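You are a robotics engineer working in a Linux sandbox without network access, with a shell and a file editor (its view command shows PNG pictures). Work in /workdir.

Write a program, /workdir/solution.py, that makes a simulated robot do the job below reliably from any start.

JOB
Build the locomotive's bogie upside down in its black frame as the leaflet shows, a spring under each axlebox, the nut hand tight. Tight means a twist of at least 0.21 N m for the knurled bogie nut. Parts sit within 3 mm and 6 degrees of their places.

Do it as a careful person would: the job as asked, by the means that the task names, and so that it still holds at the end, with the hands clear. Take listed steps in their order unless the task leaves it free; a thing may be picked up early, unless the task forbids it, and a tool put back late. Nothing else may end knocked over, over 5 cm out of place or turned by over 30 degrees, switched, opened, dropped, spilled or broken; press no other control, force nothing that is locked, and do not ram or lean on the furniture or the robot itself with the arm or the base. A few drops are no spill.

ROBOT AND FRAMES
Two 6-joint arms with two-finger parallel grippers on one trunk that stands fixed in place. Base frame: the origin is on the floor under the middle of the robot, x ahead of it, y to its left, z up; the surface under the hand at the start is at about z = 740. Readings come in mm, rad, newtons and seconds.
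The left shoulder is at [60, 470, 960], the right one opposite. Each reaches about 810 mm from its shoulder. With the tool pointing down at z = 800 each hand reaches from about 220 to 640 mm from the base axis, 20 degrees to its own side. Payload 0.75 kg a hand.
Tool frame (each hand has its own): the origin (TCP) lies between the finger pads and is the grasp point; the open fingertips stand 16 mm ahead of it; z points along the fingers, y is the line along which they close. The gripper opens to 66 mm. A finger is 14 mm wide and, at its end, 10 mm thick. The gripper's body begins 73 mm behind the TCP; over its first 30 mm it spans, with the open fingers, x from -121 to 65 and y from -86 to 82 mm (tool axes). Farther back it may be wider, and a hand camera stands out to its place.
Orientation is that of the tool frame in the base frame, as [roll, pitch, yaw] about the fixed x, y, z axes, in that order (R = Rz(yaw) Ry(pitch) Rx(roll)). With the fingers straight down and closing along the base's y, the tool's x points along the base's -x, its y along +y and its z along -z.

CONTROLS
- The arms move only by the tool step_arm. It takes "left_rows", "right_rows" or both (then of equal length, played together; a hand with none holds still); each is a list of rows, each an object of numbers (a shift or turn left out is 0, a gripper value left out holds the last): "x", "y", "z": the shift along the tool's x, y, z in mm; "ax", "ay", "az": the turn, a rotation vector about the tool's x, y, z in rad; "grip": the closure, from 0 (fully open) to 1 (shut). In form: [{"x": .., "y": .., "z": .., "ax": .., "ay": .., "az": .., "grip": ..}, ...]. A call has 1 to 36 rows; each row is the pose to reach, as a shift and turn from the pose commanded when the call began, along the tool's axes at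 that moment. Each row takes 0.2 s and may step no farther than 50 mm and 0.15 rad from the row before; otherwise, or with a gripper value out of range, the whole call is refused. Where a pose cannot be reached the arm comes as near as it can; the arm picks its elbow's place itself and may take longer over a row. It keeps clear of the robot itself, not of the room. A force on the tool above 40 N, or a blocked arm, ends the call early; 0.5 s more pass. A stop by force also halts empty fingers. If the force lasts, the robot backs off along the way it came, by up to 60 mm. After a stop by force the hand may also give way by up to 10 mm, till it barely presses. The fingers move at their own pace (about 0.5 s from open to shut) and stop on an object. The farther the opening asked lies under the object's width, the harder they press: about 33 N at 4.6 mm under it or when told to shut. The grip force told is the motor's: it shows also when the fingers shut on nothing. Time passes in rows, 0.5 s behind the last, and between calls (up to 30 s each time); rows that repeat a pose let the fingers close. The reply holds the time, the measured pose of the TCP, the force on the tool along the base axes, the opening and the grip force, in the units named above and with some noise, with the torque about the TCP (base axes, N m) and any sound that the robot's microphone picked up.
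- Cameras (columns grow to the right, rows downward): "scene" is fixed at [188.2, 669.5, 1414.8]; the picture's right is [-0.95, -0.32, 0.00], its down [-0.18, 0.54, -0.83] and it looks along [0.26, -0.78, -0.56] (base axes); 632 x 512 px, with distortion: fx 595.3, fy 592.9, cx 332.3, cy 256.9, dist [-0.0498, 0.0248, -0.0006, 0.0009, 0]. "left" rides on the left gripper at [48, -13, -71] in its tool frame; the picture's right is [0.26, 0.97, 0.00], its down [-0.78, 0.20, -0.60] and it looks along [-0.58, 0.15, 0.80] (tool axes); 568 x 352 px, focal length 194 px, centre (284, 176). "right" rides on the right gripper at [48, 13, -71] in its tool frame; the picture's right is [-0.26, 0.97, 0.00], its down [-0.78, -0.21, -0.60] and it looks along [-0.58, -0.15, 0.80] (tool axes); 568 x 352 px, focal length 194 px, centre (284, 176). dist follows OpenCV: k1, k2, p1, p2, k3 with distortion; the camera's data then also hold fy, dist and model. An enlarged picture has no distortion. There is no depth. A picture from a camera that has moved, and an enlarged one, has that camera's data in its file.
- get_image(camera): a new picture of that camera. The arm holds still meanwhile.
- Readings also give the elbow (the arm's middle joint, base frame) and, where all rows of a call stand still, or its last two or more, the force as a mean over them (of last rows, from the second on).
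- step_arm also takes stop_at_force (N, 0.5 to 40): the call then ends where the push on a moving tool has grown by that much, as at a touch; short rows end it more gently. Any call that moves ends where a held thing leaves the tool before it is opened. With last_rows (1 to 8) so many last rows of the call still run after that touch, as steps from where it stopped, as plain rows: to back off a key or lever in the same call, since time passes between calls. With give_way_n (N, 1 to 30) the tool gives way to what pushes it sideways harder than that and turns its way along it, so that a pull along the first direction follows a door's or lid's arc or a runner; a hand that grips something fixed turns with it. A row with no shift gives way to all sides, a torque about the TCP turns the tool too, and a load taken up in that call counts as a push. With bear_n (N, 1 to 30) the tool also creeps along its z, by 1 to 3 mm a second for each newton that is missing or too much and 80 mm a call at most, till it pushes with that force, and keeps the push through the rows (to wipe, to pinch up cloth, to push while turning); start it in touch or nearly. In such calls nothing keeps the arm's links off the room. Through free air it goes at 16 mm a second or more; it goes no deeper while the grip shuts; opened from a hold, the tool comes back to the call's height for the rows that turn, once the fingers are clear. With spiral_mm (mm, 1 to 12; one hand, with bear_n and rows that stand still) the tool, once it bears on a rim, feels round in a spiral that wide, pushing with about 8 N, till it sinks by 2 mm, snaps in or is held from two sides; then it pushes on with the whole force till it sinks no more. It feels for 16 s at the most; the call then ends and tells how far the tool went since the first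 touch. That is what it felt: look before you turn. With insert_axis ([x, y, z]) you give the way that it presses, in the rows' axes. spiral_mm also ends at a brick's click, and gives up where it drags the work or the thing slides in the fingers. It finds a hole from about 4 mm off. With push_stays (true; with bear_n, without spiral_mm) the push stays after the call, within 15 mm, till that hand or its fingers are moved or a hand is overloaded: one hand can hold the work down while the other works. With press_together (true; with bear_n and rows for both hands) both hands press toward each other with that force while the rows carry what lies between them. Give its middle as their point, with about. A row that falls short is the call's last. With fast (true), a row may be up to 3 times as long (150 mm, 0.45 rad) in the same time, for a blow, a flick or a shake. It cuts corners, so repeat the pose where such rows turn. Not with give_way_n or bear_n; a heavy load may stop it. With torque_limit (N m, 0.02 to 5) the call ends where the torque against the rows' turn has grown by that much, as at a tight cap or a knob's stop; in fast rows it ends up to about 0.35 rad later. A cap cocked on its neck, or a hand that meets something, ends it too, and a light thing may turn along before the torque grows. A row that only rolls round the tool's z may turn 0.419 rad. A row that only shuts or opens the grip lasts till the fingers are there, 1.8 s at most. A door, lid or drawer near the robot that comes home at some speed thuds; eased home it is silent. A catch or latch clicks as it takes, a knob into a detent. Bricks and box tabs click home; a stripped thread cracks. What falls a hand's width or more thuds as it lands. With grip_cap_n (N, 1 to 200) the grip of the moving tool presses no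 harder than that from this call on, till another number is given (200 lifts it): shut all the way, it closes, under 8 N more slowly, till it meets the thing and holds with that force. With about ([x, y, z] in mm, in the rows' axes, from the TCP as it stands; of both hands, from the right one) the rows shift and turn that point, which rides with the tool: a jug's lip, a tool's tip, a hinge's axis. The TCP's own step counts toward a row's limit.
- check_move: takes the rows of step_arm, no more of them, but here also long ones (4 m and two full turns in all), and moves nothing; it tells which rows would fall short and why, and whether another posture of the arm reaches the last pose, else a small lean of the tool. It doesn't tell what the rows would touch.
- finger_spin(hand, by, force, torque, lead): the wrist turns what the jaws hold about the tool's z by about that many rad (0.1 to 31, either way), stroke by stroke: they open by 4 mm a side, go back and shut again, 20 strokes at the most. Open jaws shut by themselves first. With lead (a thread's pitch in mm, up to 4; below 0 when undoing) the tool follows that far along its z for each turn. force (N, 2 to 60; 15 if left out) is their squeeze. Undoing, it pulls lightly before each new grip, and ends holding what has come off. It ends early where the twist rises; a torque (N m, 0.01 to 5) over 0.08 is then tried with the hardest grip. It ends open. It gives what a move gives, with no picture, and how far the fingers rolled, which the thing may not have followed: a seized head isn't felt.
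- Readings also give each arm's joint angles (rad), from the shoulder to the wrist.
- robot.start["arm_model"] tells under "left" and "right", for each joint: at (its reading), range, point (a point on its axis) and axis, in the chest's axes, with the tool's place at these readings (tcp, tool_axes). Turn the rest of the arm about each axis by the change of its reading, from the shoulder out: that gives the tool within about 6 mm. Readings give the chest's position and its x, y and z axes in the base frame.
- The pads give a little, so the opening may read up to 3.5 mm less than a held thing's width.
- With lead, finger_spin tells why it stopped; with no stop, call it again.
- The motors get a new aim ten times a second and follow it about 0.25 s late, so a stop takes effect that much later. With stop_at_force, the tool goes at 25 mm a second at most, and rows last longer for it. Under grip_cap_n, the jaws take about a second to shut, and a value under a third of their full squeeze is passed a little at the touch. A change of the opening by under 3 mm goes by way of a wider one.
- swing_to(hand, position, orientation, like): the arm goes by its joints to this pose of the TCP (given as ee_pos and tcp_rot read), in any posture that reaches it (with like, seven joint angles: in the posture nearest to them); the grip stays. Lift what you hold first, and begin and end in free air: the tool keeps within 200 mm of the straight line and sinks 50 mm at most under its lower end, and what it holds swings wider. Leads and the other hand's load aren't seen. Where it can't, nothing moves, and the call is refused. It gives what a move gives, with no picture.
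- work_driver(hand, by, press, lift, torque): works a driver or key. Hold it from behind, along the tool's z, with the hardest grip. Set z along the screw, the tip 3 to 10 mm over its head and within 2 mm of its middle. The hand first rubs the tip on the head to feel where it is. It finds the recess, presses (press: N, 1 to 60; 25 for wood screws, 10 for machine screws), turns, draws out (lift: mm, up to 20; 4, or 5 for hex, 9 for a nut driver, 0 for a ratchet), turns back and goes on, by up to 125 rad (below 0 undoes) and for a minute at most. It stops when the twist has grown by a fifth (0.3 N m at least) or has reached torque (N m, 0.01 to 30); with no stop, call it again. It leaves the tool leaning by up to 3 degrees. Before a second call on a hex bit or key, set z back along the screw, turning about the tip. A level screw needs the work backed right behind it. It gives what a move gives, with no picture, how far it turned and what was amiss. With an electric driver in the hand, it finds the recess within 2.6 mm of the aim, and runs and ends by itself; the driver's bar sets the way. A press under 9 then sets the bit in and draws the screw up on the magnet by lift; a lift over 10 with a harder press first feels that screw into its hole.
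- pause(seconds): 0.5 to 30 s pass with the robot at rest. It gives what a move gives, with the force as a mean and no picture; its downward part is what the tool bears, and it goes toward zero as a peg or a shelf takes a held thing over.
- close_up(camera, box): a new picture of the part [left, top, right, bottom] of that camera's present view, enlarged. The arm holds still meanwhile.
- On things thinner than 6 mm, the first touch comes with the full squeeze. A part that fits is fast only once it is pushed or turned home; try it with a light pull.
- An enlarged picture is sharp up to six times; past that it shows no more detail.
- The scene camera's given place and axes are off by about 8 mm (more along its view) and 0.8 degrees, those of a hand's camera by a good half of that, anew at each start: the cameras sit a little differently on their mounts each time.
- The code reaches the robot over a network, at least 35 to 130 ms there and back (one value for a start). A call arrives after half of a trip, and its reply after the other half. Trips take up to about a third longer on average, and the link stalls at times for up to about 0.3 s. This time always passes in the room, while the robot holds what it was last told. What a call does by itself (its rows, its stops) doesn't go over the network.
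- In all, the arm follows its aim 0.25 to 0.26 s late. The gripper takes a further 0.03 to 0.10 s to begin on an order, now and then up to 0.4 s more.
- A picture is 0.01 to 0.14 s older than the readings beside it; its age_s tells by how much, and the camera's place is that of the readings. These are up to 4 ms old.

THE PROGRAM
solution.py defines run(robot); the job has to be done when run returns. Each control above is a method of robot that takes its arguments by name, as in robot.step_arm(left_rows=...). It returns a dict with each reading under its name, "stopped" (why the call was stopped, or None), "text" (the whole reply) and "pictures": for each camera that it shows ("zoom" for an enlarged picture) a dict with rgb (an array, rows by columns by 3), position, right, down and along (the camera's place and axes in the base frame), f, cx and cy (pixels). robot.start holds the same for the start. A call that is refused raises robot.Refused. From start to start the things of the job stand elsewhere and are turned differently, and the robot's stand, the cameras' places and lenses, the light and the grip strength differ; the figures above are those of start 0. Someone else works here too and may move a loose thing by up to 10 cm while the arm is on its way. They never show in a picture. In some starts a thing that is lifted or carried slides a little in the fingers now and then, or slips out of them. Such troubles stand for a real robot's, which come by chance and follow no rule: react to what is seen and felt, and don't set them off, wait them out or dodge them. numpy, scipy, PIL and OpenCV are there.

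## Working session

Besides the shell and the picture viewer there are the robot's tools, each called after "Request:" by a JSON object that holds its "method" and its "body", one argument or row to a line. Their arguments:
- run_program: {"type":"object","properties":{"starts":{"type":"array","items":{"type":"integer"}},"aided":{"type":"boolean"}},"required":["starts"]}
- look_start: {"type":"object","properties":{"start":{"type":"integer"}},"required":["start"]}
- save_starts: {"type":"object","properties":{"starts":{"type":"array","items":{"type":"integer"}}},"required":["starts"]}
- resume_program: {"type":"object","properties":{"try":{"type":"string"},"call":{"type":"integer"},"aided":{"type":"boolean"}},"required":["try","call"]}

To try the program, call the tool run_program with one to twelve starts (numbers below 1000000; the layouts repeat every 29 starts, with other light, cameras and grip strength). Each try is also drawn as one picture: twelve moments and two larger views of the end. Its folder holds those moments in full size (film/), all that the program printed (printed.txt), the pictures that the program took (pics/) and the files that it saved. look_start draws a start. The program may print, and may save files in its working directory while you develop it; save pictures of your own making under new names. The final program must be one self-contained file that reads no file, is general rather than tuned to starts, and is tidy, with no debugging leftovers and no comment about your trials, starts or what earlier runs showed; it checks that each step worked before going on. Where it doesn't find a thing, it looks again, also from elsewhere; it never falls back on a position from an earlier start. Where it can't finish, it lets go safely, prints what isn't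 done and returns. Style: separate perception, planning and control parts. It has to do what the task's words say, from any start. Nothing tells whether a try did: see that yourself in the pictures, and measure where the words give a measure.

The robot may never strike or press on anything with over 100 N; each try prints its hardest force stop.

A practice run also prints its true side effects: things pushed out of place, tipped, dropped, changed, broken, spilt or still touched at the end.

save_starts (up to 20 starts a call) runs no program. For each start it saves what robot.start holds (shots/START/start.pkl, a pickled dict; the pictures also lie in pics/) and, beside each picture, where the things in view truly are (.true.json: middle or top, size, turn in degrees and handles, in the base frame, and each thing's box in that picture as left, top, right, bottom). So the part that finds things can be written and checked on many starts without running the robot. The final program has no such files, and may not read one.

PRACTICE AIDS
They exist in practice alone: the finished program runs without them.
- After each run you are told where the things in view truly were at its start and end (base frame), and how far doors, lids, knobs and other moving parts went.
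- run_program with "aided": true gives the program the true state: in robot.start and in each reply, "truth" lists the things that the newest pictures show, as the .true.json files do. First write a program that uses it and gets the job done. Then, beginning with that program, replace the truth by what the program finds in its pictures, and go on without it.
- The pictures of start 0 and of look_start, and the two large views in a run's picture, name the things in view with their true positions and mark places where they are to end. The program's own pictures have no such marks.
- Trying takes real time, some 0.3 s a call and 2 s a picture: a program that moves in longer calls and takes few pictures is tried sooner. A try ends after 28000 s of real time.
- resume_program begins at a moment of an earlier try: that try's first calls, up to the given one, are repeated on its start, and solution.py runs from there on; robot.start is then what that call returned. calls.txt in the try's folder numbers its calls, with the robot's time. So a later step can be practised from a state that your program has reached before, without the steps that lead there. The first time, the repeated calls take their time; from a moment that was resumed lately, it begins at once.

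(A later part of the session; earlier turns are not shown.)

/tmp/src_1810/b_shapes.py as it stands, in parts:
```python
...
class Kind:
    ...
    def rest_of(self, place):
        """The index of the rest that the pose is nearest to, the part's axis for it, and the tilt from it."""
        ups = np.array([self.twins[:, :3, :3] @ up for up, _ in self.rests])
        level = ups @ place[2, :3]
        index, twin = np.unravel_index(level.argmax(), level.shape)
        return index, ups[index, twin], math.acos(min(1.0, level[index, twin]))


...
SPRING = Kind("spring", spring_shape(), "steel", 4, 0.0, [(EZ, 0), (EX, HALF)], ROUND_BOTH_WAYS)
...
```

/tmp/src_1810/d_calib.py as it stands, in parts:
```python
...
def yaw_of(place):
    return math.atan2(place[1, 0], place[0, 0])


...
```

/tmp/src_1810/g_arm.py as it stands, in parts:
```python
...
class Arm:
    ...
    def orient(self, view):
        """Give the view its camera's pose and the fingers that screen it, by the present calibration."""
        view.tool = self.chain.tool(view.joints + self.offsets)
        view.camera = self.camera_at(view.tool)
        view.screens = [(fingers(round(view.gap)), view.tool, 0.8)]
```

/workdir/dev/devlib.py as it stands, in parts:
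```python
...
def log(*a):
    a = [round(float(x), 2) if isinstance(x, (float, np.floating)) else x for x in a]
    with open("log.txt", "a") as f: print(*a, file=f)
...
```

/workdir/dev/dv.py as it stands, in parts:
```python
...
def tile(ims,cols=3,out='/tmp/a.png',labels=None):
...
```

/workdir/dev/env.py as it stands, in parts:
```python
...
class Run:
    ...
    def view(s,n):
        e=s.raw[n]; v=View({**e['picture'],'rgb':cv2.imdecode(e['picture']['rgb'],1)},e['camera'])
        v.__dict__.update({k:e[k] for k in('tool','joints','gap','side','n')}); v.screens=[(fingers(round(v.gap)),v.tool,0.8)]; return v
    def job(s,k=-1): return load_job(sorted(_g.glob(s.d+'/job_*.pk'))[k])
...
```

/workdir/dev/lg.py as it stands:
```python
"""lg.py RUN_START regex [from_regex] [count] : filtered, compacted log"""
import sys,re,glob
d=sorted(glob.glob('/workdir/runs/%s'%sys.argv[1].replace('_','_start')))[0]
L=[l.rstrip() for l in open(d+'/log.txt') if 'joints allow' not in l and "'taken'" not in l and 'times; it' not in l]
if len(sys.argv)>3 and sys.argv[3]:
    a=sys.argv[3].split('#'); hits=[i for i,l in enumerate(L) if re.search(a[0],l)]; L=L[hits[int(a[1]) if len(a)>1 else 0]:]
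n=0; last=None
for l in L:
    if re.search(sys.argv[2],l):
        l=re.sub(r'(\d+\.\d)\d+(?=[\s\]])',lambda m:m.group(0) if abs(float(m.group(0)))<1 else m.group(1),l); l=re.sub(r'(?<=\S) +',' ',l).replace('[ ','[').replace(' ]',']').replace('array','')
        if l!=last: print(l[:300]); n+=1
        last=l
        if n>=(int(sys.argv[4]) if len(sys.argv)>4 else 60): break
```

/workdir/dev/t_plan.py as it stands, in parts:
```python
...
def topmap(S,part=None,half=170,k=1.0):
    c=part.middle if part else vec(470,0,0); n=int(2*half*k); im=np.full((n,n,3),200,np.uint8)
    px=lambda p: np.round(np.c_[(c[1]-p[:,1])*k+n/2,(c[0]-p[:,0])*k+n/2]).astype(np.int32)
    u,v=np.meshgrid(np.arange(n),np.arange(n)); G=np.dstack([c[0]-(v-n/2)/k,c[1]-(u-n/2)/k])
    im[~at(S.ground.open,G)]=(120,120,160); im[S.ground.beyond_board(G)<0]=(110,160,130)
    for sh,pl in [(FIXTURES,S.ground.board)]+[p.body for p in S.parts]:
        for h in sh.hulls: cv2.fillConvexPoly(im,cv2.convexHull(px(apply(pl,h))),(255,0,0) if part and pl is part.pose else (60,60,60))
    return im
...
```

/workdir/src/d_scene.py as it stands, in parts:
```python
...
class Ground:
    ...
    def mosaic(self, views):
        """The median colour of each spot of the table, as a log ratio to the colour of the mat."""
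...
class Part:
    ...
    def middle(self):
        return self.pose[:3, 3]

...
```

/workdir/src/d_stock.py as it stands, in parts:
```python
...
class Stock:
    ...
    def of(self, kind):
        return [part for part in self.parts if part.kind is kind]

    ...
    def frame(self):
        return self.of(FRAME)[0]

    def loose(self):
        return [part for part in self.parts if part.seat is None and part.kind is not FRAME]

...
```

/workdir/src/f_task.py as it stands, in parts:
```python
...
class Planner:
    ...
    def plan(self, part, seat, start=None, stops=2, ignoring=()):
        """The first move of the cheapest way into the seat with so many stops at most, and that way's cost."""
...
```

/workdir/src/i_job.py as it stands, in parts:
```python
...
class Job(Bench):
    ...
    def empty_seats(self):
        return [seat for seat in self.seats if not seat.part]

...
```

Request:
{"method": "run_program", "body": {
  "starts": [2,4,7,8,11,12],
  "aided": true
}}

```text
start 2: the program ran to its end; ended at 1736 s after 1000 calls; force stops 0; side effects: none; picture: runs/051_start2/film.png
truly, at the start (base frame, mm): bogie frame middle [512.0, -227.0, 779.0], turned 10.0 degrees; bogie spring middle [343.0, -9.0, 747.0], turned -158.0 degrees; bronze axlebox middle [400.0, 175.0, 761.0], turned 74.0 degrees; bogie spring middle [341.0, 114.0, 747.0], turned 149.0 degrees; bronze axlebox middle [642.0, 153.0, 751.0], turned 94.0 degrees; bogie spring middle [345.0, 199.0, 746.0], turned 90.0 degrees; bronze axlebox middle [427.0, 104.0, 761.0], turned -15.0 degrees; bogie spring middle [323.0, -105.0, 747.0], turned 114.0 degrees; bronze axlebox middle [317.0, 238.0, 751.0], turned -118.0 degrees; wheel set middle [545.0,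 169.0, 791.0], turned -90.0 degrees; wheel set middle [545.0, 64.0, 791.0], turned -90.0 degrees; keep plate middle [525.0, -50.0, 764.0], turned 0.0 degrees; thick washer middle [387.0, -45.0, 760.0], turned -90.0 degrees; knurled bogie nut middle [479.0, -128.0, 759.0], turned 7.0 degrees; bogie parts board middle [487.0, 45.0, 766.0], turned -90.0 degrees; whistle disc middle [509.0, 343.0, 758.0], turned -90.0 degrees
truly, at the end (base frame, mm): bogie frame middle [508.0, -233.0, 779.0], turned 5.0 degrees; bogie spring middle [570.0, -257.0, 761.0], turned -152.0 degrees; bronze axlebox middle [570.0, -257.0, 779.0], turned 5.0 degrees; bogie spring middle [445.0, -208.0, 761.0], turned 64.0 degrees; bronze axlebox middle [451.0, -268.0, 779.0], turned 5.0 degrees; bogie spring middle [451.0, -268.0, 761.0], turned 5.0 degrees; bronze axlebox middle [565.0, -198.0, 779.0], turned 5.0 degrees; bogie spring middle [564.0, -198.0, 761.0], turned 75.0 degrees; bronze axlebox middle [445.0, -208.0, 779.0], turned 5.0 degrees; wheel set middle [567.0, -229.0, 784.0], turned -174.0 degrees; wheel set middle [448.0, -237.0, 784.0], turned 5.0 degrees; keep plate middle [508.0, -233.0, 796.0], turned -175.0 degrees; thick washer middle [508.0, -233.0, 802.0], turned -129.0 degrees; knurled bogie nut middle [508.0, -233.0, 813.0], turned -15.0 degrees; valve bonnet middle [513.0, 465.0, 768.0], turned -90.0 degrees; copper washer middle [513.0, 400.0, 759.0], turned -90.0 degrees
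The bogie is built and its nut is tight.

start 4: the program ran to its end; ended at 1480 s after 827 calls; force stops 0; side effects: none; picture: runs/051_start4/film.png
truly, at the start (base frame, mm): bogie frame middle [405.0, -324.0, 779.0], turned -48.0 degrees; bogie spring middle [524.0, 31.0, 757.0], turned -3.0 degrees; bronze axlebox middle [392.0, 154.0, 761.0], turned -180.0 degrees; bogie spring middle [477.0, -148.0, 746.0], turned -174.0 degrees; bronze axlebox middle [580.0, 215.0, 758.0], turned -167.0 degrees; bogie spring middle [594.0, 134.0, 747.0], turned -140.0 degrees; bronze axlebox middle [293.0, 90.0, 757.0], turned -176.0 degrees; bronze axlebox middle [414.0, -143.0, 758.0], turned 87.0 degrees; wheel set middle [476.0, 268.0, 779.0], turned 94.0 degrees; wheel set middle [435.0, 113.0, 789.0], turned -90.0 degrees; keep plate middle [475.0, -50.0, 764.0], turned 0.0 degrees; thick washer middle [337.0, -45.0, 760.0], turned -90.0 degrees; knurled bogie nut middle [334.0, -171.0, 749.0], turned -26.0 degrees; bogie parts board middle [437.0, 45.0, 766.0], turned -90.0 degrees; whistle disc middle [459.0, 343.0, 758.0], turned -90.0 degrees; whistle bowl middle [527.0, 346.0, 799.0], turned -90.0 degrees
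truly, at the end (base frame, mm): bogie frame middle [405.0, -324.0, 779.0], turned -48.0 degrees; bronze axlebox middle [423.0, -388.0, 779.0], turned 132.0 degrees; bogie spring middle [343.0, -300.0, 761.0], turned -94.0 degrees; bronze axlebox middle [467.0, -348.0, 779.0], turned 132.0 degrees; bronze axlebox middle [387.0, -260.0, 779.0], turned 132.0 degrees; bogie spring middle [387.0, -259.0, 761.0], turned -6.0 degrees; bronze axlebox middle [342.0, -300.0, 779.0], turned -48.0 degrees; wheel set middle [445.0, -368.0, 784.0], turned -48.0 degrees; wheel set middle [363.0, -280.0, 784.0], turned 132.0 degrees; keep plate middle [405.0, -324.0, 796.0], turned 132.0 degrees; thick washer middle [405.0, -324.0, 802.0], turned -107.0 degrees; knurled bogie nut middle [405.0, -324.0, 813.0], turned -50.0 degrees; valve bonnet middle [463.0, 465.0, 768.0], turned -90.0 degrees; copper washer middle [463.0, 400.0, 759.0], turned -90.0 degrees; whistle disc middle [459.0, 343.0, 758.0], turned -90.0 degrees; whistle bell middle [533.0, 415.0, 773.0], turned -90.0 degrees
The bogie is built and its nut is tight.

start 7: the program ran to its end; ended at 352 s after 139 calls; force stops 0; side effects: none; picture: runs/051_start7/film.png
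truly, at the start (base frame, mm): bogie frame middle [491.0, -363.0, 779.0], turned -163.0 degrees; bogie spring middle [592.0, 164.0, 757.0], turned 152.0 degrees; bronze axlebox middle [405.0, 247.0, 751.0], turned 104.0 degrees; bogie spring middle [583.0, 235.0, 747.0], turned 51.0 degrees; bronze axlebox middle [341.0, -56.0, 757.0], turned 38.0 degrees; bogie spring middle [358.0, -157.0, 747.0], turned -40.0 degrees; bronze axlebox middle [354.0, 216.0, 761.0], turned -83.0 degrees; bogie spring middle [442.0, 255.0, 747.0], turned -27.0 degrees; bronze axlebox middle [605.0, 60.0, 761.0], turned 91.0 degrees; wheel set middle [501.0, 145.0, 789.0], turned -1.0 degrees; wheel set middle [468.0, -219.0, 779.0], turned 43.0 degrees; keep plate middle [525.0, -50.0, 764.0], turned 0.0 degrees; thick washer middle [387.0, -45.0, 760.0], turned -90.0 degrees; knurled bogie nut middle [316.0, 74.0, 749.0], turned 49.0 degrees; bogie parts board middle [487.0, 45.0, 766.0], turned -90.0 degrees
truly, at the end (base frame, mm): bogie frame middle [491.0, -363.0, 779.0], turned -163.0 degrees; bogie spring middle [592.0, 164.0, 757.0], turned 152.0 degrees; bronze axlebox middle [405.0, 247.0, 751.0], turned 104.0 degrees; bogie spring middle [583.0, 235.0, 747.0], turned 51.0 degrees; bronze axlebox middle [341.0, -56.0, 757.0], turned 38.0 degrees; bogie spring middle [358.0, -157.0, 747.0], turned -40.0 degrees; bronze axlebox middle [354.0, 216.0, 761.0], turned -83.0 degrees; bogie spring middle [442.0, 255.0, 747.0], turned -27.0 degrees; bronze axlebox middle [605.0, 60.0, 761.0], turned 91.0 degrees; wheel set middle [501.0, 145.0, 789.0], turned -1.0 degrees; wheel set middle [468.0, -219.0, 779.0], turned 43.0 degrees; keep plate middle [525.0, -50.0, 764.0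], turned 0.0 degrees; thick washer middle [387.0, -45.0, 760.0], turned -90.0 degrees; knurled bogie nut middle [316.0, 74.0, 749.0], turned 49.0 degrees; valve bonnet middle [513.0, 465.0, 768.0], turned -90.0 degrees; copper washer middle [513.0, 400.0, 759.0], turned -90.0 degrees
Not done: the spring could not be fitted. Still to be fitted: spring, spring, spring, spring, axlebox, axlebox, axlebox, axlebox, wheel set, wheel set, keep plate, washer, nut

start 8: the program ran to its end; ended at 2040 s after 1097 calls; force stops 0; side effects: none; picture: runs/051_start8/film.png
truly, at the start (base frame, mm): bogie frame middle [515.0, -371.0, 779.0], turned 162.0 degrees; bogie spring middle [373.0, 241.0, 746.0], turned 179.0 degrees; bronze axlebox middle [380.0, 153.0, 761.0], turned 41.0 degrees; bogie spring middle [337.0, 274.0, 747.0], turned -26.0 degrees; bronze axlebox middle [541.0, 256.0, 751.0], turned 171.0 degrees; bogie spring middle [597.0, -130.0, 757.0], turned 136.0 degrees; bronze axlebox middle [329.0, -45.0, 751.0], turned -69.0 degrees; bogie spring middle [501.0, -147.0, 747.0], turned -94.0 degrees; bronze axlebox middle [325.0, 63.0, 751.0], turned -130.0 degrees; wheel set middle [545.0, 170.0, 791.0], turned -90.0 degrees; wheel set middle [545.0, 65.0, 791.0], turned -90.0 degrees; keep plate middle [525.0, -50.0, 764.0], turned 0.0 degrees; thick washer middle [387.0, -45.0, 760.0], turned -90.0 degrees; knurled bogie nut middle [580.0, -267.0, 749.0], turned 175.0 degrees; bogie parts board middle [487.0, 45.0, 766.0], turned -90.0 degrees
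truly, at the end (base frame, mm): bogie frame middle [515.0, -372.0, 779.0], turned 162.0 degrees; bogie spring middle [581.0, -362.0, 761.0], turned -98.0 degrees; bronze axlebox middle [581.0, -362.0, 779.0], turned 161.0 degrees; bronze axlebox middle [449.0, -381.0, 779.0], turned 162.0 degrees; bronze axlebox middle [467.0, -324.0, 779.0], turned 162.0 degrees; wheel set middle [572.0, -389.0, 784.0], turned -19.0 degrees; wheel set middle [458.0, -352.0, 784.0], turned 163.0 degrees; keep plate middle [515.0, -372.0, 796.0], turned 162.0 degrees; thick washer middle [515.0, -372.0, 802.0], turned -139.0 degrees; knurled bogie nut middle [533.0, -343.0, 809.0], turned -171.0 degrees; copper washer middle [513.0, 400.0, 759.0], turned -90.0 degrees; green t-shirt middle [507.0, -609.0, 773.0]; whistle disc middle [509.0, 343.0, 758.0], turned -90.0 degrees; whistle parts board middle [549.0, 515.0, 753.0], turned -90.0 degrees; whistle bell middle [583.0, 415.0, 773.0], turned -90.0 degrees; spacer sleeve middle [583.0, 480.0, 771.0], turned -90.0 degrees
Not done: the nut could not be fitted. Still to be fitted: nut

start 11: the program ran to its end; ended at 1489 s after 896 calls; force stops 0; side effects: none; picture: runs/051_start11/film.png
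truly, at the start (base frame, mm): bogie frame middle [499.0, -284.0, 779.0], turned -64.0 degrees; bogie spring middle [451.0, 18.0, 757.0], turned -113.0 degrees; bronze axlebox middle [429.0, 121.0, 761.0], turned -167.0 degrees; bogie spring middle [334.0, 264.0, 747.0], turned 124.0 degrees; bronze axlebox middle [320.0, -148.0, 751.0], turned 134.0 degrees; bogie spring middle [344.0, -110.0, 746.0], turned -90.0 degrees; bronze axlebox middle [331.0, 11.0, 751.0], turned 116.0 degrees; bogie spring middle [374.0, 40.0, 757.0], turned -100.0 degrees; bronze axlebox middle [494.0, 240.0, 756.0], turned 108.0 degrees; wheel set middle [545.0, 169.0, 791.0], turned -90.0 degrees; wheel set middle [545.0, 64.0, 791.0], turned -90.0 degrees; keep plate middle [525.0, -50.0, 764.0], turned 0.0 degrees; thick washer middle [387.0, -45.0, 760.0], turned -90.0 degrees; knurled bogie nut middle [356.0, -233.0, 749.0], turned -120.0 degrees; bogie parts board middle [487.0, 45.0, 766.0], turned -90.0 degrees; whistle bowl middle [577.0, 345.0, 799.0], turned -90.0 degrees
truly, at the end (base frame, mm): bogie frame middle [499.0, -284.0, 779.0], turned -64.0 degrees; bogie spring middle [499.0, -217.0, 761.0], turned -43.0 degrees; bronze axlebox middle [498.0, -351.0, 779.0], turned 117.0 degrees; bronze axlebox middle [445.0, -244.0, 779.0], turned 116.0 degrees; bronze axlebox middle [499.0, -217.0, 779.0], turned 116.0 degrees; bogie spring middle [499.0, -351.0, 761.0], turned 43.0 degrees; bronze axlebox middle [552.0, -324.0, 779.0], turned -63.0 degrees; wheel set middle [524.0, -337.0, 784.0], turned 117.0 degrees; wheel set middle [471.0, -231.0, 784.0], turned -64.0 degrees; keep plate middle [498.0, -284.0, 796.0], turned -63.0 degrees; thick washer middle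 [499.0, -284.0, 802.0], turned -113.0 degrees; knurled bogie nut middle [499.0, -284.0, 813.0], turned -159.0 degrees; valve bonnet middle [513.0, 465.0, 768.0], turned -90.0 degrees; pivot pin middle [510.0, 530.0, 761.0], turned -90.0 degrees; copper washer middle [513.0, 400.0, 759.0], turned -90.0 degrees; green t-shirt middle [507.0, -609.0, 773.0]
The bogie is built and its nut is tight.

start 12: the program ran to its end; ended at 1640 s after 933 calls; force stops 1, the hardest at 40 N; side effects: none; picture: runs/051_start12/film.png
truly, at the start (base frame, mm): bogie frame middle [425.0, -239.0, 779.0], turned 25.0 degrees; bogie spring middle [268.0, 105.0, 747.0], turned -71.0 degrees; bronze axlebox middle [451.0, 201.0, 761.0], turned -10.0 degrees; bogie spring middle [380.0, 71.0, 757.0], turned 169.0 degrees; bronze axlebox middle [588.0, 16.0, 751.0], turned -98.0 degrees; bogie spring middle [362.0, -126.0, 757.0], turned -61.0 degrees; bronze axlebox middle [405.0, -128.0, 761.0], turned -17.0 degrees; bogie spring middle [579.0, -110.0, 746.0], turned 90.0 degrees; bronze axlebox middle [318.0, 138.0, 761.0], turned 171.0 degrees; wheel set middle [641.0, 319.0, 779.0], turned -118.0 degrees; wheel set middle [495.0, 64.0, 791.0], turned -90.0 degrees; keep plate middle [475.0, -50.0, 764.0], turned 0.0 degrees; thick washer middle [337.0, -45.0, 760.0], turned -90.0 degrees; knurled bogie nut middle [491.0, -152.0, 754.0], turned -180.0 degrees; bogie parts board middle [437.0, 45.0, 766.0], turned -90.0 degrees; whistle disc middle [459.0, 343.0, 758.0], turned -90.0 degrees
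truly, at the end (base frame, mm): bogie frame middle [425.0, -240.0, 779.0], turned 25.0 degrees; bogie spring middle [491.0, -241.0, 761.0], turned -58.0 degrees; bronze axlebox middle [357.0, -238.0, 779.0], turned 25.0 degrees; bogie spring middle [358.0, -238.0, 761.0], turned -167.0 degrees; bogie spring middle [466.0, -187.0, 761.0], turned -20.0 degrees; bronze axlebox middle [466.0, -187.0, 779.0], turned 25.0 degrees; bogie spring middle [383.0, -292.0, 761.0], turned 24.0 degrees; bronze axlebox middle [492.0, -241.0, 779.0], turned -155.0 degrees; wheel set middle [370.0, -266.0, 784.0], turned -155.0 degrees; wheel set middle [478.0, -214.0, 784.0], turned 25.0 degrees; keep plate middle [425.0, -239.0, 796.0], turned 25.0 degrees; thick washer middle [425.0, -240.0, 802.0], turned -124.0 degrees; knurled bogie nut middle [425.0, -240.0, 813.0], turned 103.0 degrees; valve bonnet middle [463.0, 465.0, 768.0], turned -90.0 degrees; copper washer middle [463.0, 400.0, 759.0], turned -90.0 degrees; green t-shirt middle [457.0, -609.0, 773.0]
The bogie is built and its nut is tight.
```

```bash
cd /workdir && for r in 2 4 7 8 11 12; do echo == $r; python3 dev/lg.py 051_$r 'TROUBLE|BARRED|LOST|DEAD|END|!!|UNSEAT|anew|hunt' | grep -v "torque grew" | cut -c1-130 | head -24; done; grep -h TIGHT runs/051_start*/log.txt
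```

```text
== 2
  BARRED 6.4
  !! 484 step_arm stopped in row 14 (right hand): the held thing left the tool; the commanded {}
TROUBLE the keep plate has left the fingers
LOST keep plate [607.2 -201.6 885.2]
  BARRED 40.55
  BARRED 25.21
== 4
  anew 0.47
LOST spring [367.6 18.4 757.]
  BARRED 22.99
== 7
DEAD END spring
END the spring could not be fitted
== 8
  anew 0.78
LOST axlebox [330.6 -45.3 751.0]
  !! 401 step_arm stopped in row 11 (right hand): the held thing left the tool; the commanded {}
TROUBLE the axlebox has left the fingers
LOST axlebox [436.0 -68.8 854.1]
  !! 572 step_arm stopped in row 2 (left hand): the held thing left the tool; the commanded p {}
TROUBLE the wheel set has left the fingers
LOST wheel set [554.1 162.2 817.4]
  UNSEATED
LOST wheel set [569.4 -393.9 784.2]
  anew 1.66
  !! 821 step_arm stopped in row 15 (right hand): the held thing left the tool; the commanded {}
TROUBLE the nut has left the fingers
LOST nut [509.5 -374.7 861.6]
DEAD END nut
END the nut could not be fitted
== 11
LOST spring [375.1 39.1 757.0]
  BARRED 5.19
  BARRED 22.36
TROUBLE the frame does not show where it was
== 12
LOST spring [512.0 -383.3 747.]
  anew 0.43
  anew 0.46
  !! 452 step_arm stopped in row 9 (right hand): the held thing left the tool; the commanded {}
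TROUBLE the axlebox has left the fingers
LOST axlebox [488.3 -369.8 852.9]
TROUBLE the frame does not show where it was
  !! 616 step_arm stopped in row 7 (left hand): the force on the tool passed its limit at 40 {}
  anew 0.41
TROUBLE the frame does not show where it was
  TIGHT 0.000/0.24/266,-64 0.021/0.31/265,-64 0.044/0.28/265,-64 0.071/0.23/265,-64 0.095/0.23/265,-64 0.124/0.22/265,-64 0.158/0.21/265,-64 0.182/0.25/265,-64 0.211/0.16/265,-64 0.245/0.10/265,-64 0.259/0.17/265,-64 0.278/0.26/265,-64
  TIGHT 0.002/0.17/81,25 0.006/0.29/81,25 0.028/0.36/81,25 0.047/0.40/80,25 0.067/0.44/80,25 0.089/0.48/80,25 0.122/0.44/79,25 0.157/0.38/79,25 0.184/0.35/79,25 0.201/0.51/78,25 0.232/0.35/78,25 0.264/0.32/78,25
  TIGHT -0.001/0.13/342,5 0.008/0.31/342,5 0.031/0.36/341,5 0.055/0.35/341,5 0.085/0.32/341,5 0.115/0.26/341,5 0.130/0.39/341,5 0.165/0.25/340,5 0.193/0.22/340,5 0.226/0.19/340,5 0.244/0.30/340,5 0.277/0.12/340,5
  TIGHT -0.004/0.20/1,-48 0.005/0.23/1,-48 0.018/0.53/0,-48 0.033/0.62/0,-48 0.068/0.46/359,-48 0.098/0.41/359,-48 0.133/0.34/359,-48 0.149/0.41/359,-48 0.188/0.28/358,-48 0.211/0.25/358,-48 0.234/0.36/358,-48 0.256/0.22/358,-48
```

```bash
cd /workdir && python3 dev/lg.py 051_7 'stock|DEAD|large|doubt|PLAN|view' 'stock' 12 | cut -c1-600; grep -n "spot\|doubt\|large" runs/051_start7/log.txt | cut -c1-130 | head -40; for r in 11 12; do grep -B9 "TROUBLE the frame does" runs/051_start$r/log.txt | grep -v "rows\|ease" | cut -c1-140; done
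```

```text
stock [('wheel set', ([503.58, 145.77, 789.0]), 0.58), ('keep plate', ([530.33, -50.46, 764.0]), 0.69), ('wheel set', ([471.66, -219.85, 780.7]), 0.6), ('washer', ([389.35, -45.64, 761.7]), 0.93), ('nut', ([317.58, 73.48, 749.0]), 0.86), ('axlebox', ([343.34, -56.65, 756.8]), 0.75), ('spring', ([360
DEAD END spring
    view 56 f 459
    view 57 f 1166
    view 58 f 1166
    view 59 f 1166
    view 60 f 450
    view 61 f 439
    view 62 f 1166
    view 63 f 434
    view 64 f 476
    view 65 f 462
67:large [(0.35, array([ 9.82,  2.58, -5.93])), (0.42, array([-0.12,  0.03,  0.29])), (0.55, array([-8.19, -2.97,  4.1 ]))]
68:large [(0.63, array([0.03, 2.35, 1.71])), (0.63, array([-0.27,  3.28,  2.78])), (0.57, array([-1.37,  6.58,  5.26]))]
74:  spot washer [ 360.29 -155.87  754.  ] 0.26 [ 361.55 -161.48  742.  ]
76:  spot washer [326.95  80.95 754.  ] 0.28 [319.81  79.99 742.  ]
78:  spot washer [393.74 -54.46 754.  ] 0.93 [389.35 -45.64 761.74]
80:  spot nut [316.47  73.63 754.  ] 0.86 [317.58  73.48 749.02]
82:  spot axlebox [340.63 -58.44 754.  ] 0.75 [343.34 -56.65 756.84]
84:  spot spring [ 360.29 -155.87  754.  ] 0.73 [ 360.53 -157.54  747.  ]
89:  spot spring [582.58 236.52 754.  ] 0.63 [586.37 237.79 747.  ]
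91:  spot spring [603.34 168.64 754.  ] 0.78 [596.41 166.62 757.  ]
96:  spot axlebox [603.81  61.28 754.  ] 0.74 [608.68  60.47 761.01]
101:  spot spring [ 577.25 -385.34  754.  ] 0.32 [ 583.78 -385.14  747.  ]
103:  spot spring [ 561.28 -318.75  754.  ] 0.35 [ 562.76 -320.39  747.  ]
105:  spot spring [ 565.58 -387.55  754.  ] 0.28 [ 559.05 -386.73  745.85]
110:  spot axlebox [ 439.98 -398.16  754.  ] 0.15 [ 441.51 -410.53  751.  ]
112:  spot axlebox [ 592.96 -335.6   754.  ] 0.26 [ 581.01 -334.46  749.3 ]
120:  spot axlebox [406.74 246.88 754.  ] 0.78 [407.48 247.91 751.  ]
122:  spot axlebox [458.92 300.61 754.  ] 0.5 [444.62 299.73 749.34]
124:  spot axlebox [461.47 328.46 754.  ] 0.39 [446.84 312.61 749.31]
126:  spot axlebox [350.27 215.78 754.  ] 0.8 [356.35 216.81 761.99]
128:  spot spring [443.67 256.2  754.  ] 0.79 [444.29 255.95 747.  ]
132:  spot spring [590.61 236.11 754.  ] 0.85 [585.7  236.87 747.36]
140:  spot spring [ 359.52 -153.85  754.  ] 0.79 [ 359.86 -156.47  747.  ]
142:  spot spring [441.44 -19.05 754.  ] 0.41 [444.06 -19.68 757.  ]
144:  spot spring [441.57 -80.38 754.  ] 0.54 [447.33 -82.7  755.85]
150:  spot spring [593.07 169.32 754.  ] 0.76 [592.91 166.3  757.  ]
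161:  spot spring [441.86 255.46 754.  ] 0.79 [444.11 255.89 747.  ]
165:  spot spring [590.92 236.04 754.  ] 0.85 [585.91 236.75 747.36]
173:  spot spring [ 359.74 -154.38  754.  ] 0.79 [ 359.98 -156.56  747.  ]
175:  spot spring [441.39 -19.19 754.  ] 0.4 [444.17 -19.74 757.  ]
177:  spot spring [441.68 -81.35 754.  ] 0.34 [444.45 -80.97 757.  ]
183:  spot spring [593.31 176.75 754.  ] 0.76 [593.55 166.12 757.  ]
185:  spot spring [593.39 162.08 754.  ] 0.83 [593.47 165.01 757.  ]
196:  spot spring [441.94 254.98 754.  ] 0.8 [444.12 255.63 747.  ]
200:  spot spring [590.52 236.13 754.  ] 0.81 [585.43 236.43 747.  ]
  hoist [ 360.51 -147.57  908.86] [ 1.06  0.56  1.38 -0.53  1.53 -0.15] -1.44 [0.6, 0.5, -0.5]
    view 136 f 214
  held 0.5 264 [ 0.22 -0.17 -0.48  0.01  0.51  0.03] true-fit [-1.56 -0.93  1.6 ] tilt 30/0
    view 137 f 194
  frame 0.0 0 [0. 0. 0. 0. 0. 0.] z 741.12
    view 138 f 194
  frame? 0.0 0 [0. 0. 0. 0. 0. 0.]
TROUBLE the frame does not show where it was
  hoist [300.44 -92.09 921.27] [ 0.78  0.7   1.14  0.54  1.85 -0.09] -0.92 [2.3, 1.1, -0.2]
    view 134 f 201
  held 0.5 295 [ 1.04 -0.12 -1.89  0.05  3.33  0.17] true-fit [ 0.62  0.78 -0.23] tilt 36/5
    view 135 f 194
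  frame 0.0 0 [0. 0. 0. 0. 0. 0.] z 739.91
    view 136 f 194
  frame? 0.0 0 [0. 0. 0. 0. 0. 0.]
TROUBLE the frame does not show where it was
--
    view 154 f 194
  frame? 0.54 451 [ 0.32  2.28 -0.    1.46  0.97  0.08]
    view 155 f 213
  held 0.59 306 [ 0.01 -0.03  0.11 -0.    0.07 -0.01] true-fit [ 0.87  1.74 -0.44] tilt 172/1
    view 156 f 194
  frame 0.9 28 [0.57 1.52 1.09 1.35 1.1  0.67] z 742.21
    view 157 f 194
  frame? 0.62 276 [1.26 3.34 0.37 1.73 1.1  0.03]
TROUBLE the frame does not show where it was
```

```bash
cd /workdir && cat > /tmp/t7.py <<'EOF'
exec(open('/workdir/dev/t_plan.py').read().split("if __name__")[0])
j=Run('051_7').job(0); S=j.stock; P=j.planner
for p in S.loose(): print(p.kind.name,p.middle, round(np.degrees(p.kind.rest_of(p.pose)[2])))
seat=j.empty_seats()[0]
sp=min(S.of(SPRING),key=lambda p:p.middle[1])
print('plan',P.plan(sp,seat)[1], P.plan(sp,seat,ignoring=[p for p in S.loose() if p is not sp])[1])
print('frame',S.frame.middle, np.degrees(yaw_of(S.frame.pose)), seat.position)
im=topmap(S,None,520,0.7); tile([im],1)
EOF
python3 /tmp/t7.py;  grep -h "PLAN wheel set right seat" runs/051_start1[12]/log.txt | cut -c1-170
```

```text
wheel set [503.58 145.77 789.01] 1
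keep plate [530.33 -50.46 764.08] 0
wheel set [ 471.66 -219.85  780.79] 1
washer [389.35 -45.64 761.74] 8
nut [317.58  73.48 749.02] 0
axlebox [343.34 -56.65 756.84] 23
spring [ 360.53 -157.54  747.  ] 0
spring [596.41 166.62 757.  ] 0
axlebox [608.68  60.47 761.01] 0
axlebox [407.48 247.91 751.  ] 0
axlebox [356.35 216.81 761.99] 6
spring [444.29 255.95 747.  ] 0
spring [585.7  236.87 747.36] 4
plan inf inf
frame [ 494.08 -364.33  739.65] 17.53723449001438 [60. 30. 21.]
PLAN wheel set right seat  [400.63  31.28 788.67] [ 472.69 -231.6   791.77] cost 1.85 lean [21.09 14.89] 13.0 27.0 22.0 [-0. -0.  6.] t 874.5 cpu 141.7
PLAN wheel set right seat  [ 609.18 -463.91  778.67] [ 471.22 -231.61  790.62] cost 0.41 lean [16.73  6.97] 13.0 27.0 22.0 [ 0. -0.  6.] t 1000.0 cpu 149.3
PLAN wheel set right seat  [400.5   32.07 788.67] [ 524.68 -339.16  790.96] cost 1.86 lean [21.09 15.5 ] 13.0 27.0 22.0 [-0. -0.  6.] t 1061.3 cpu 164.4
PLAN wheel set right seat  [501.41  63.9  791.89] [ 485.75 -214.4   790.18] cost 3.44 lean [47.16 14.64] 13.0 27.0 22.0 [0. 0. 6.] t 918.2 cpu 162.5
PLAN wheel set right seat  [ 575.4  -463.19  779.  ] [ 485.34 -214.95  789.64] cost 0.23 lean [0.   0.15] 13.0 27.0 22.0 [0. 0. 6.] t 995.8 cpu 172.6
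PLAN wheel set right seat  [401.07   0.06 789.  ] [ 376.72 -264.77  789.99] cost 1.05 lean [33.23 14.78] 13.0 27.0 22.0 [ 0. -0.  6.] t 1062.5 cpu 188.1
PLAN wheel set right seat  [ 575.8  -462.84  778.67] [ 375.38 -265.17  790.69] cost 0.23 lean [0.   0.84] 13.0 27.0 22.0 [0. 0. 6.] t 1226.3 cpu 221.1
```

View /tmp/a.png

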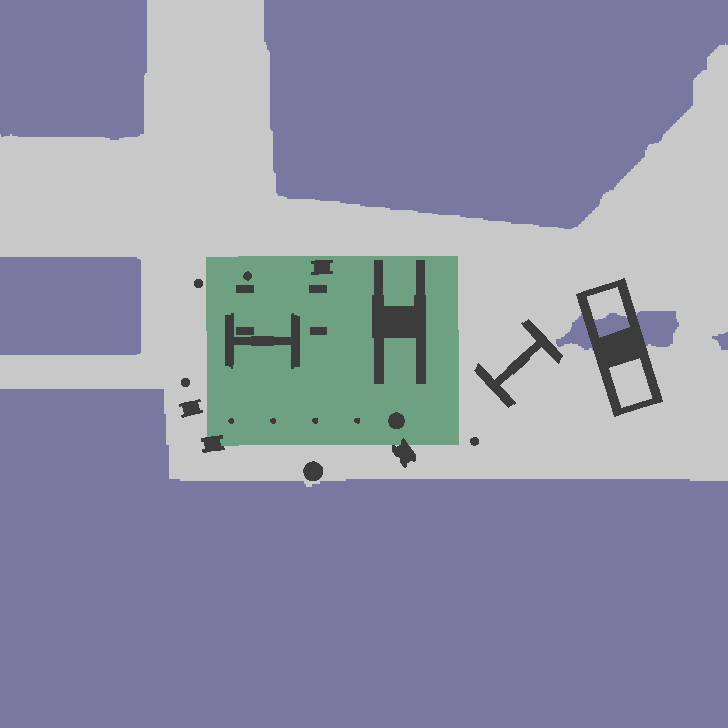

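```bash
cd /workdir && cat > /tmp/t8.py <<'EOF'
exec(open('/workdir/dev/t_plan.py').read().split("if __name__")[0])
import re
def overviews(R,j):
    L=open(R.d+'/log.txt').read().split('\n'); ns=[int(L[i-1].split()[1]) for i,l in enumerate(L) if l.startswith('  view')]
    V=[R.view(n) for n in ns]
    for v in V: (j.left if v.side=='left' else j.right).orient(v)
    return V[::-1]
def pic(m): return np.clip(110*np.exp(m[::-1,::-1]),0,255).astype(np.uint8)
if __name__=='__main__':
    R=Run('051_7'); j=R.job(0); S=j.stock; V=overviews(R,j); print(len(V))
    m=S.ground.mosaic(V); im=pic(m); c=(S.ground.clutter[::-1,::-1]>0).astype(np.uint8)
    cv2.drawContours(im,cv2.findContours(c,cv2.RETR_LIST,cv2.CHAIN_APPROX_NONE)[0],-1,(255,0,255)); print(im.shape); tile([cv2.resize(im,None,fx=1.4,fy=1.4)],1)
EOF
python3 /tmp/t8.py; sed -n '/^def silhouettes/,/^def /p' src/d_scene.py; grep -n "^GRID\|^CELL" src/*.py
```

```text
16
(410, 700, 3)
def silhouettes(view, bodies, margin=0):
    """The pixels that the bodies (shape, pose) cover, widened by margin pixels."""
    mask = np.zeros(view.rgb.shape[:2], np.uint8)
    for shape, place in bodies:
        for hull in shape.hulls:
            points = apply(place, hull)
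            points = points[view.local(points)[:, 2] > 1]
            if len(points) > 2:
                cv2.fillConvexPoly(mask, cv2.convexHull(view.project(points).round().astype(np.int32)), 1)
    return cv2.dilate(mask, disc(margin)) > 0


def own_fingers(view):
src/d_scene.py:6:GRID_LOW, CELL = vec(120.0, -760.0), 2.0
src/d_scene.py:7:GRID = np.dstack(np.meshgrid(np.arange(GRID_LOW[0], 940, CELL), np.arange(GRID_LOW[1], 640, CELL), indexing="ij"))
```

View /tmp/a.png

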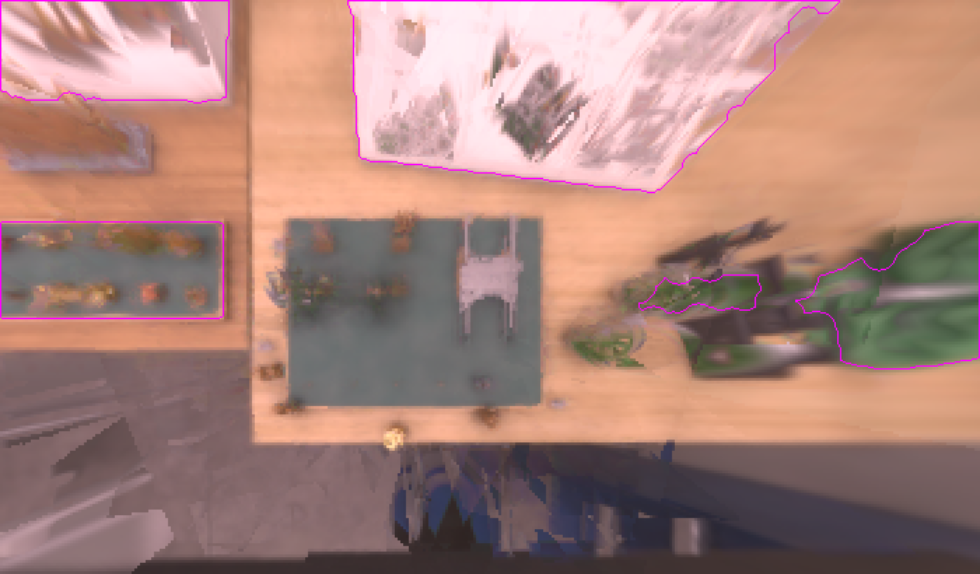

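```bash
cd /workdir && sed -n '114,162p;196,360p' src/d_scene.py; sed -n '/^def frame_shape/,/^def /p;/^def keep_plate_shape/,/^def /p' src/b_shapes.py
```

```text
    def downhill(self, point):
        """The outward direction of the board's nearest edge."""
        local = apply(inverse(self.board), point)[:2]
        axis = np.argmax(np.abs(local) - BOARD_HALF)
        return self.board[:3, axis] * np.sign(local[axis])

    def float_of(self, shape, place):
        """How high the shape hangs over the table and the board."""
        points = apply(place, shape.vertices)
        return float((points[:, 2] - self.level(points)).min())

    def sunk(self, shape, place):
        """How deep the shape reaches into the board."""
        points = apply(place, shape.vertices)
        return float(np.minimum(-self.beyond_board(points), TABLE + BOARD_HEIGHT - points[:, 2]).max())

    def lay(self, kind, place, eye):
        """The pose moved along the line of sight till the part lies on its holder, the board or the table."""
        ray, points = unit(place[:3, 3] - eye), apply(place, kind.shape.vertices)

        def at_height(height):
            return shifted(place, ray * (TABLE + height - points[:, 2].min()) / min(ray[2], -0.2))

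        if kind in HOLDERS:
            middle, reach = HOLDERS[kind]
            held = at_height(middle[2] + kind.shape.low[2])
            if norm((held[:3, 3] - apply(self.board, middle))[:2]) < reach:
                return held
        table, board = at_height(0), at_height(BOARD_HEIGHT)
        leaning = kind.rest_of(place)[2] > rad(14)
        if self.beyond_board(board[:3, 3]) > 1.5:
            return table
        if self.sunk(kind.shape, table) > 3 + 4 * leaning:
            return board
        return table if leaning or place[2, 3] < board[2, 3] - 2 else board

    def wheel_set_rests(self, place, eye):
        """Where a wheel set that shows at this pose may be: on a stand, the board, the table or both."""
        ray = place[:3, 3] - eye
        level = levelled(WHEEL_SET, place)
        stands = [self.board @ pose(middle, rot_y(HALF / 2)) for middle in WHEEL_SET_RESTS]
        return [stand for stand in stands if norm((stand - place)[:3, 3]) < 35 and abs(stand[:3, 2] @ place[:3, 2]) > 0.95] + [
            shifted(start, ray * (TABLE + height - place[2, 3]) / ray[2]) for start, height in ((level, 39), (place, 44), (level, 49))]

    def is_even(self, kind, place):
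        """Whether nothing under the part could tilt it."""
        middle, radius = place[:3, 3], kind.shape.radius
        return abs(self.beyond_board(middle)) > radius + 2 and FIXTURES.distance([apply(inverse(self.board), middle)])[0] > radius


def levelled(kind, place):
    up = place[:3, :3] @ kind.rest_of(place)[1]
    return pose(place[:3, 3], swing(up, EZ) @ place[:3, :3])


def fit_lying(kind, place, view, ground):
    """Fit the part as lying flat, or as leaning where the ground and the picture speak for that."""
    shape = kind.shape
    if kind is WHEEL_SET:
        return max((fit_edges(shape, start, [view], ANY_POSE, (5, 4, 3, 3, 2, 2))
                    for start in ground.wheel_set_rests(place, view.eye)), key=lambda fit: fit.score)
    flat = Fit(levelled(kind, place), 0.0, 0)
    for reaches in ((5, 4), (3, 2, 2)):
        flat = fit_edges(shape, ground.lay(kind, flat.pose, view.eye), [view], LYING_FLAT, reaches)
    flat.flat = True
    if kind is FRAME or ground.is_even(kind, flat.pose):
        return flat
    leaning = Fit(place, 0.0, 0)
    for reaches in ((5, 4), (3, 3), (2, 2)):
        leaning = fit_edges(shape, ground.lay(kind, leaning.pose, view.eye), [view], LEANING, reaches)
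    return leaning if leaning.score > flat.score + 0.05 and kind.rest_of(leaning.pose)[2] > rad(4) else flat


def best_slides(shape, guesses, view, reach, count):
    """The guesses that the view bears out best, when each may be off by reach (mm)."""
    pixels = reach * view.scale_at(guesses[0][:3, 3])
    slid = [slide_search(shape, guess, view, pixels, 120) for guess in guesses]
    usual = np.percentile([fit.count for fit in slid], 80) + 1
    return sorted(slid, key=lambda fit: -fit.score * min(1.0, fit.count / usual) ** 0.5)[:count]


def find_large(kind, view, ground, explained):
    """Fits of a frame, wheel set or keep plate at the unexplained patches of its colour."""
    least, height, anchors, score, count = {FRAME: (90, 18, (0 * EX, 88 * EX, -88 * EX), 0.62, 900),
                                            WHEEL_SET: (45, 45, (47 * EZ, -47 * EZ), 0.5, 550),
                                            KEEP_PLATE: (600, 22, (0 * EX,), 0.68, 700)}[kind]
    axes = [kind.lying(kind.rests[0][0], yaw) for yaw in np.arange(0, HALF, rad(9))]
    for pixel in patches(closed(ground.pixels_of(kind.material, view) & ~explained, 1), least)[1][:8]:
        spot = view.on_level(pixel, TABLE + height)
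        if at(ground.open, spot) and norm(spot - view.eye) < 520 and ground.beyond_board(spot) < 420:
            slid = best_slides(kind.shape, [pose(spot - a @ anchor, a) for a in axes for anchor in anchors], view, 25, 2)
            fit = max((fit_lying(kind, guess.pose, view, ground) for guess in slid), key=lambda fit: fit.score)
            if fit.score > score and fit.count > count:
                yield fit


def spots_of(kind, view, ground, explained):
    """Places on the table where the view shows an island of the kind's material, of about its size."""
    scale = view.scale_at(view.on_level(view.size / 2, TABLE))
    mask, size = ground.pixels_of(kind.material, view), 0.42 * kind.shape.radius * scale
    expanse = patches(mask, 12 * (kind.shape.radius * scale) ** 2)[0] if kind.material == "steel" else np.zeros_like(mask)
    mask = (mask & ~explained).astype(np.float32)
    density = cv2.GaussianBlur(mask * ~expanse, (0, 0), size) - 1.3 * cv2.blur(mask, (round(11 * size),) * 2)
    spots = []
    while density.max() > 0.2:
        v, u = np.unravel_index(density.argmax(), density.shape)
        cv2.circle(density, (int(u), int(v)), round(3 * size), 0, -1)
        spot = view.on_level(vec(u, v), TABLE + 14)
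        if at(ground.open, spot) and ground.beyond_board(spot) < 380:
            spots.append(spot)
    return spots


def ribbing(place, view):
    """How much of the shading along a spring at this pose is that of its coils, from 0 to 1."""
    eye = apply(inverse(place), view.eye)
    around, along = np.meshgrid(math.atan2(eye[1], eye[0]) + np.linspace(-0.9, 0.9, 13), np.linspace(-1.5, 1.5, 36))
    points = np.dstack([5.5 * np.cos(around), 5.5 * np.sin(around), COIL_PITCH * along])
    tone = view.sample(view.tone, view.project(apply(place, points))).mean(2)
    tone -= tone.mean(0)
    return abs(np.mean(tone * np.exp(1j * (WHOLE * along - around)))) * math.sqrt(2 / (np.mean(tone ** 2) + 0.02 ** 2))


def climb(measure, place, sizes=(2.0, 2.0, 1.0, 1.0, 0.5)):
    """The pose near by, shifted and turned on the table, that the measure rates highest."""
    steps, best = np.diag((1.0, 1.0, 0, 0, 0, 0.06))[[0, 1, 5]], measure(place)
    for size in sizes:
        for step in size * steps:
            for trial in (nudged(place, step), nudged(place, -step)):
                value = measure(trial)
                if value > best:
                    place, best = trial, value
                    break
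    return Fit(place, best, 0)


class Scrutiny:
    """Weighs the ways in which a small part may lie near a spot, by its edges and its colour."""

    def __init__(self, kind, view, spot, ground, bodies):
        self.kind, self.spot, self.ground, self.eye = kind, spot, ground, view.eye
        size, view = kind.shape.radius, view.screened([body for body in bodies if body[0] is not RIM])
        self.coarse, self.fine = view.cut(spot, 2 * size + 8, size / 36), view.cut(spot, 2 * size + 8, size / 64)
        self.explained = silhouettes(self.fine, bodies + own_fingers(view), 1)
        self.mask = closed(ground.pixels_of(kind.material, self.fine), 0.8 * self.fine.scale_at(spot))

    def overlap(self, place):
        """How well the part's outline and the pixels of its material agree, from 0 to 1."""
        inside, scale = silhouettes(self.fine, [(self.kind.shape, place)]), self.fine.scale_at(place[:3, 3])
        apart = cv2.distanceTransform((~inside).astype(np.uint8), cv2.DIST_L2, 3) / scale
        stray = (apart > 0.6) & (apart < 4) & self.mask & ~self.explained
        shown = inside & (self.mask | ~self.explained)
        return float((self.mask & inside).sum() / (shown.sum() + stray.sum() + 0.2 * (inside & ~shown).sum() + 1))

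    def judged(self, guess):
        """The fit that starts from the guess."""
        kind, guess = self.kind, self.ground.lay(self.kind, guess, self.eye)
        if kind is SPRING and kind.rest_of(guess)[0]:
            return self.lying_spring(guess)
        fit = fit_lying(kind, fit_edges(kind.shape, guess, [self.coarse], LEANING, (4, 3)).pose, self.fine, self.ground)
        fit.score *= min(1.0, fit.count / (0.6 * len(kind.shape.outline(apply(inverse(fit.pose), self.eye))[0])))
        if kind is SPRING and abs(fit.pose[:3, 2] @ unit(self.eye - fit.pose[:3, 3])) < 0.7:
            fit.score = min(fit.score, ribbing(fit.pose, self.fine))
        fit.parts = fit.score, self.overlap(fit.pose)  # DEV
        fit.score = math.sqrt(fit.score * self.overlap(fit.pose))
        return fit

    def lying_spring(self, guess):
        """A spring on its side has a ragged outline; its coils tell more."""
        guess = self.ground.lay(SPRING, climb(self.overlap, levelled(SPRING, guess), (2.0, 2.0)).pose, self.eye)
        guess = max((nudged(guess, yaw * np.eye(6)[5]) for yaw in np.arange(0, HALF, rad(12))), key=lambda p: ribbing(p, self.fine))
        if ribbing(guess, self.fine) < 0.3:
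            return Fit(guess, 0.0, 0)
        fit = climb(lambda place: math.sqrt(ribbing(place, self.fine) * self.overlap(place)), guess)
        fit.pose, fit.flat = self.ground.lay(SPRING, fit.pose, self.eye), True
        return fit

    def guesses(self, rests, tilts):
        """The few poses in these rests, tilted over the board's edge, that the edges bear out best."""
        kind, hinge = self.kind, np.cross(EZ, self.ground.downhill(self.spot))
        places = [self.ground.lay(kind, pose(self.spot, turn(tilt * hinge) @ kind.lying(up, yaw)), self.eye)
                  for tilt in tilts for up, span in rests for yaw in np.arange(0, span + 0.01, rad(12.5))]
        count = 1 if kind is SPRING and rests[0][1] else 3
        return [slid.pose for slid in best_slides(kind.shape, places, self.coarse, 0.6 * kind.shape.radius + 3, count)]


def recognise(kind, view, spot, ground, bodies, known=None):
    """The likeliest pose of a small part near the spot.

    A pose that was known before, and the usual ways of lying, win over others that fit as well.
    """
    def merit(fit):
        familiar = known is not None and norm(difference(aligned(kind, fit.pose, known), known)[3:]) < rad(12)
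        return fit.score + 0.02 * fit.flat + 0.04 * familiar - 0.05 * (kind.rest_of(fit.pose)[0] > 1) - 0.002 * fit.pose[2, 3]

    scrutiny, size = Scrutiny(kind, view, spot, ground, bodies), kind.shape.radius
    on_edge = abs(ground.beyond_board(spot)) < size + 10
    rounds = [(kind.rests[:1], (0,))] + [(kind.rests[:1], (0.3, 0.55, 0.8))] * int(on_edge) + [(kind.rests[1:], (0,))]
    fits = [Fit(pose(spot), 0.0, 0)]
    if known is not None:
        fits += map(scrutiny.judged, (known, best_slides(kind.shape, [known], scrutiny.coarse, 0.6 * size, 1)[0].pose))
    for rests, tilts in rounds:
        if rests and not any(fit.flat and fit.score > 0.85 for fit in fits):
            fits += map(scrutiny.judged, scrutiny.guesses(rests, tilts))
    best = max(fits, key=merit)
    ray = best.pose[:3, 3] - view.eye
    for rise in (-BOARD_HEIGHT, BOARD_HEIGHT) if on_edge else ():
        other = ground.lay(kind, shifted(best.pose, ray * rise / ray[2]), view.eye)
        if abs(other[2, 3] - best.pose[2, 3]) > BOARD_HEIGHT / 2:
            return max(best, scrutiny.judged(other), key=merit)
    return best
def frame_shape():
    shape, top, floor = Shape(1.5), PLATE_TOP - 0.3, SLOT_FLOOR - 0.3
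    for side in (1, -1):
        inner, outer = 24.05 * side, 35.85 * side
        shape.box((-91.6, inner, 0.4), (91.6, outer, floor))
        shape.box((-48.4, inner, floor), (48.4, outer, top))
        shape.box((84.2 * side, -24.05, 0.4), (91.6 * side, 24.05, 16.7))
        shape.lathe([(2.6, top), (2.6, 57), (1.5, 59)], pose((0, 30 * side, 0)), rings=[2])
        for end in (1, -1):
            shape.box((71.6 * end, inner, floor), (91.6 * end, outer, top))
            shape.lathe([(3.7, floor), (3.7, 19), (2.3, 21)], pose((60 * end, 30 * side, 0)), rings=[2])
    shape.box((-21.9, -24.05, 0.4), (21.9, 24.05, 21.4))
    shape.lathe([(4, 21.4), (4, STUD_TOP - 1.5), (2.6, STUD_TOP)], rings=[2])
    return shape.finish()


def spring_shape():
def keep_plate_shape():
    shape = Shape(1.5)
    shape.box((-22, -36, -4), (22, 36, 4))
    shape.ring(4.35, pose(4 * EZ))
    for side in (1, -1):
        shape.ring(2.8, pose((0, 30 * side, 4)))
        for end in (1, -1):
            shape.box((22 * end, 24 * side, -4), (88 * end, 36 * side, -0.6))
    return shape.finish()


def washer_shape():
```

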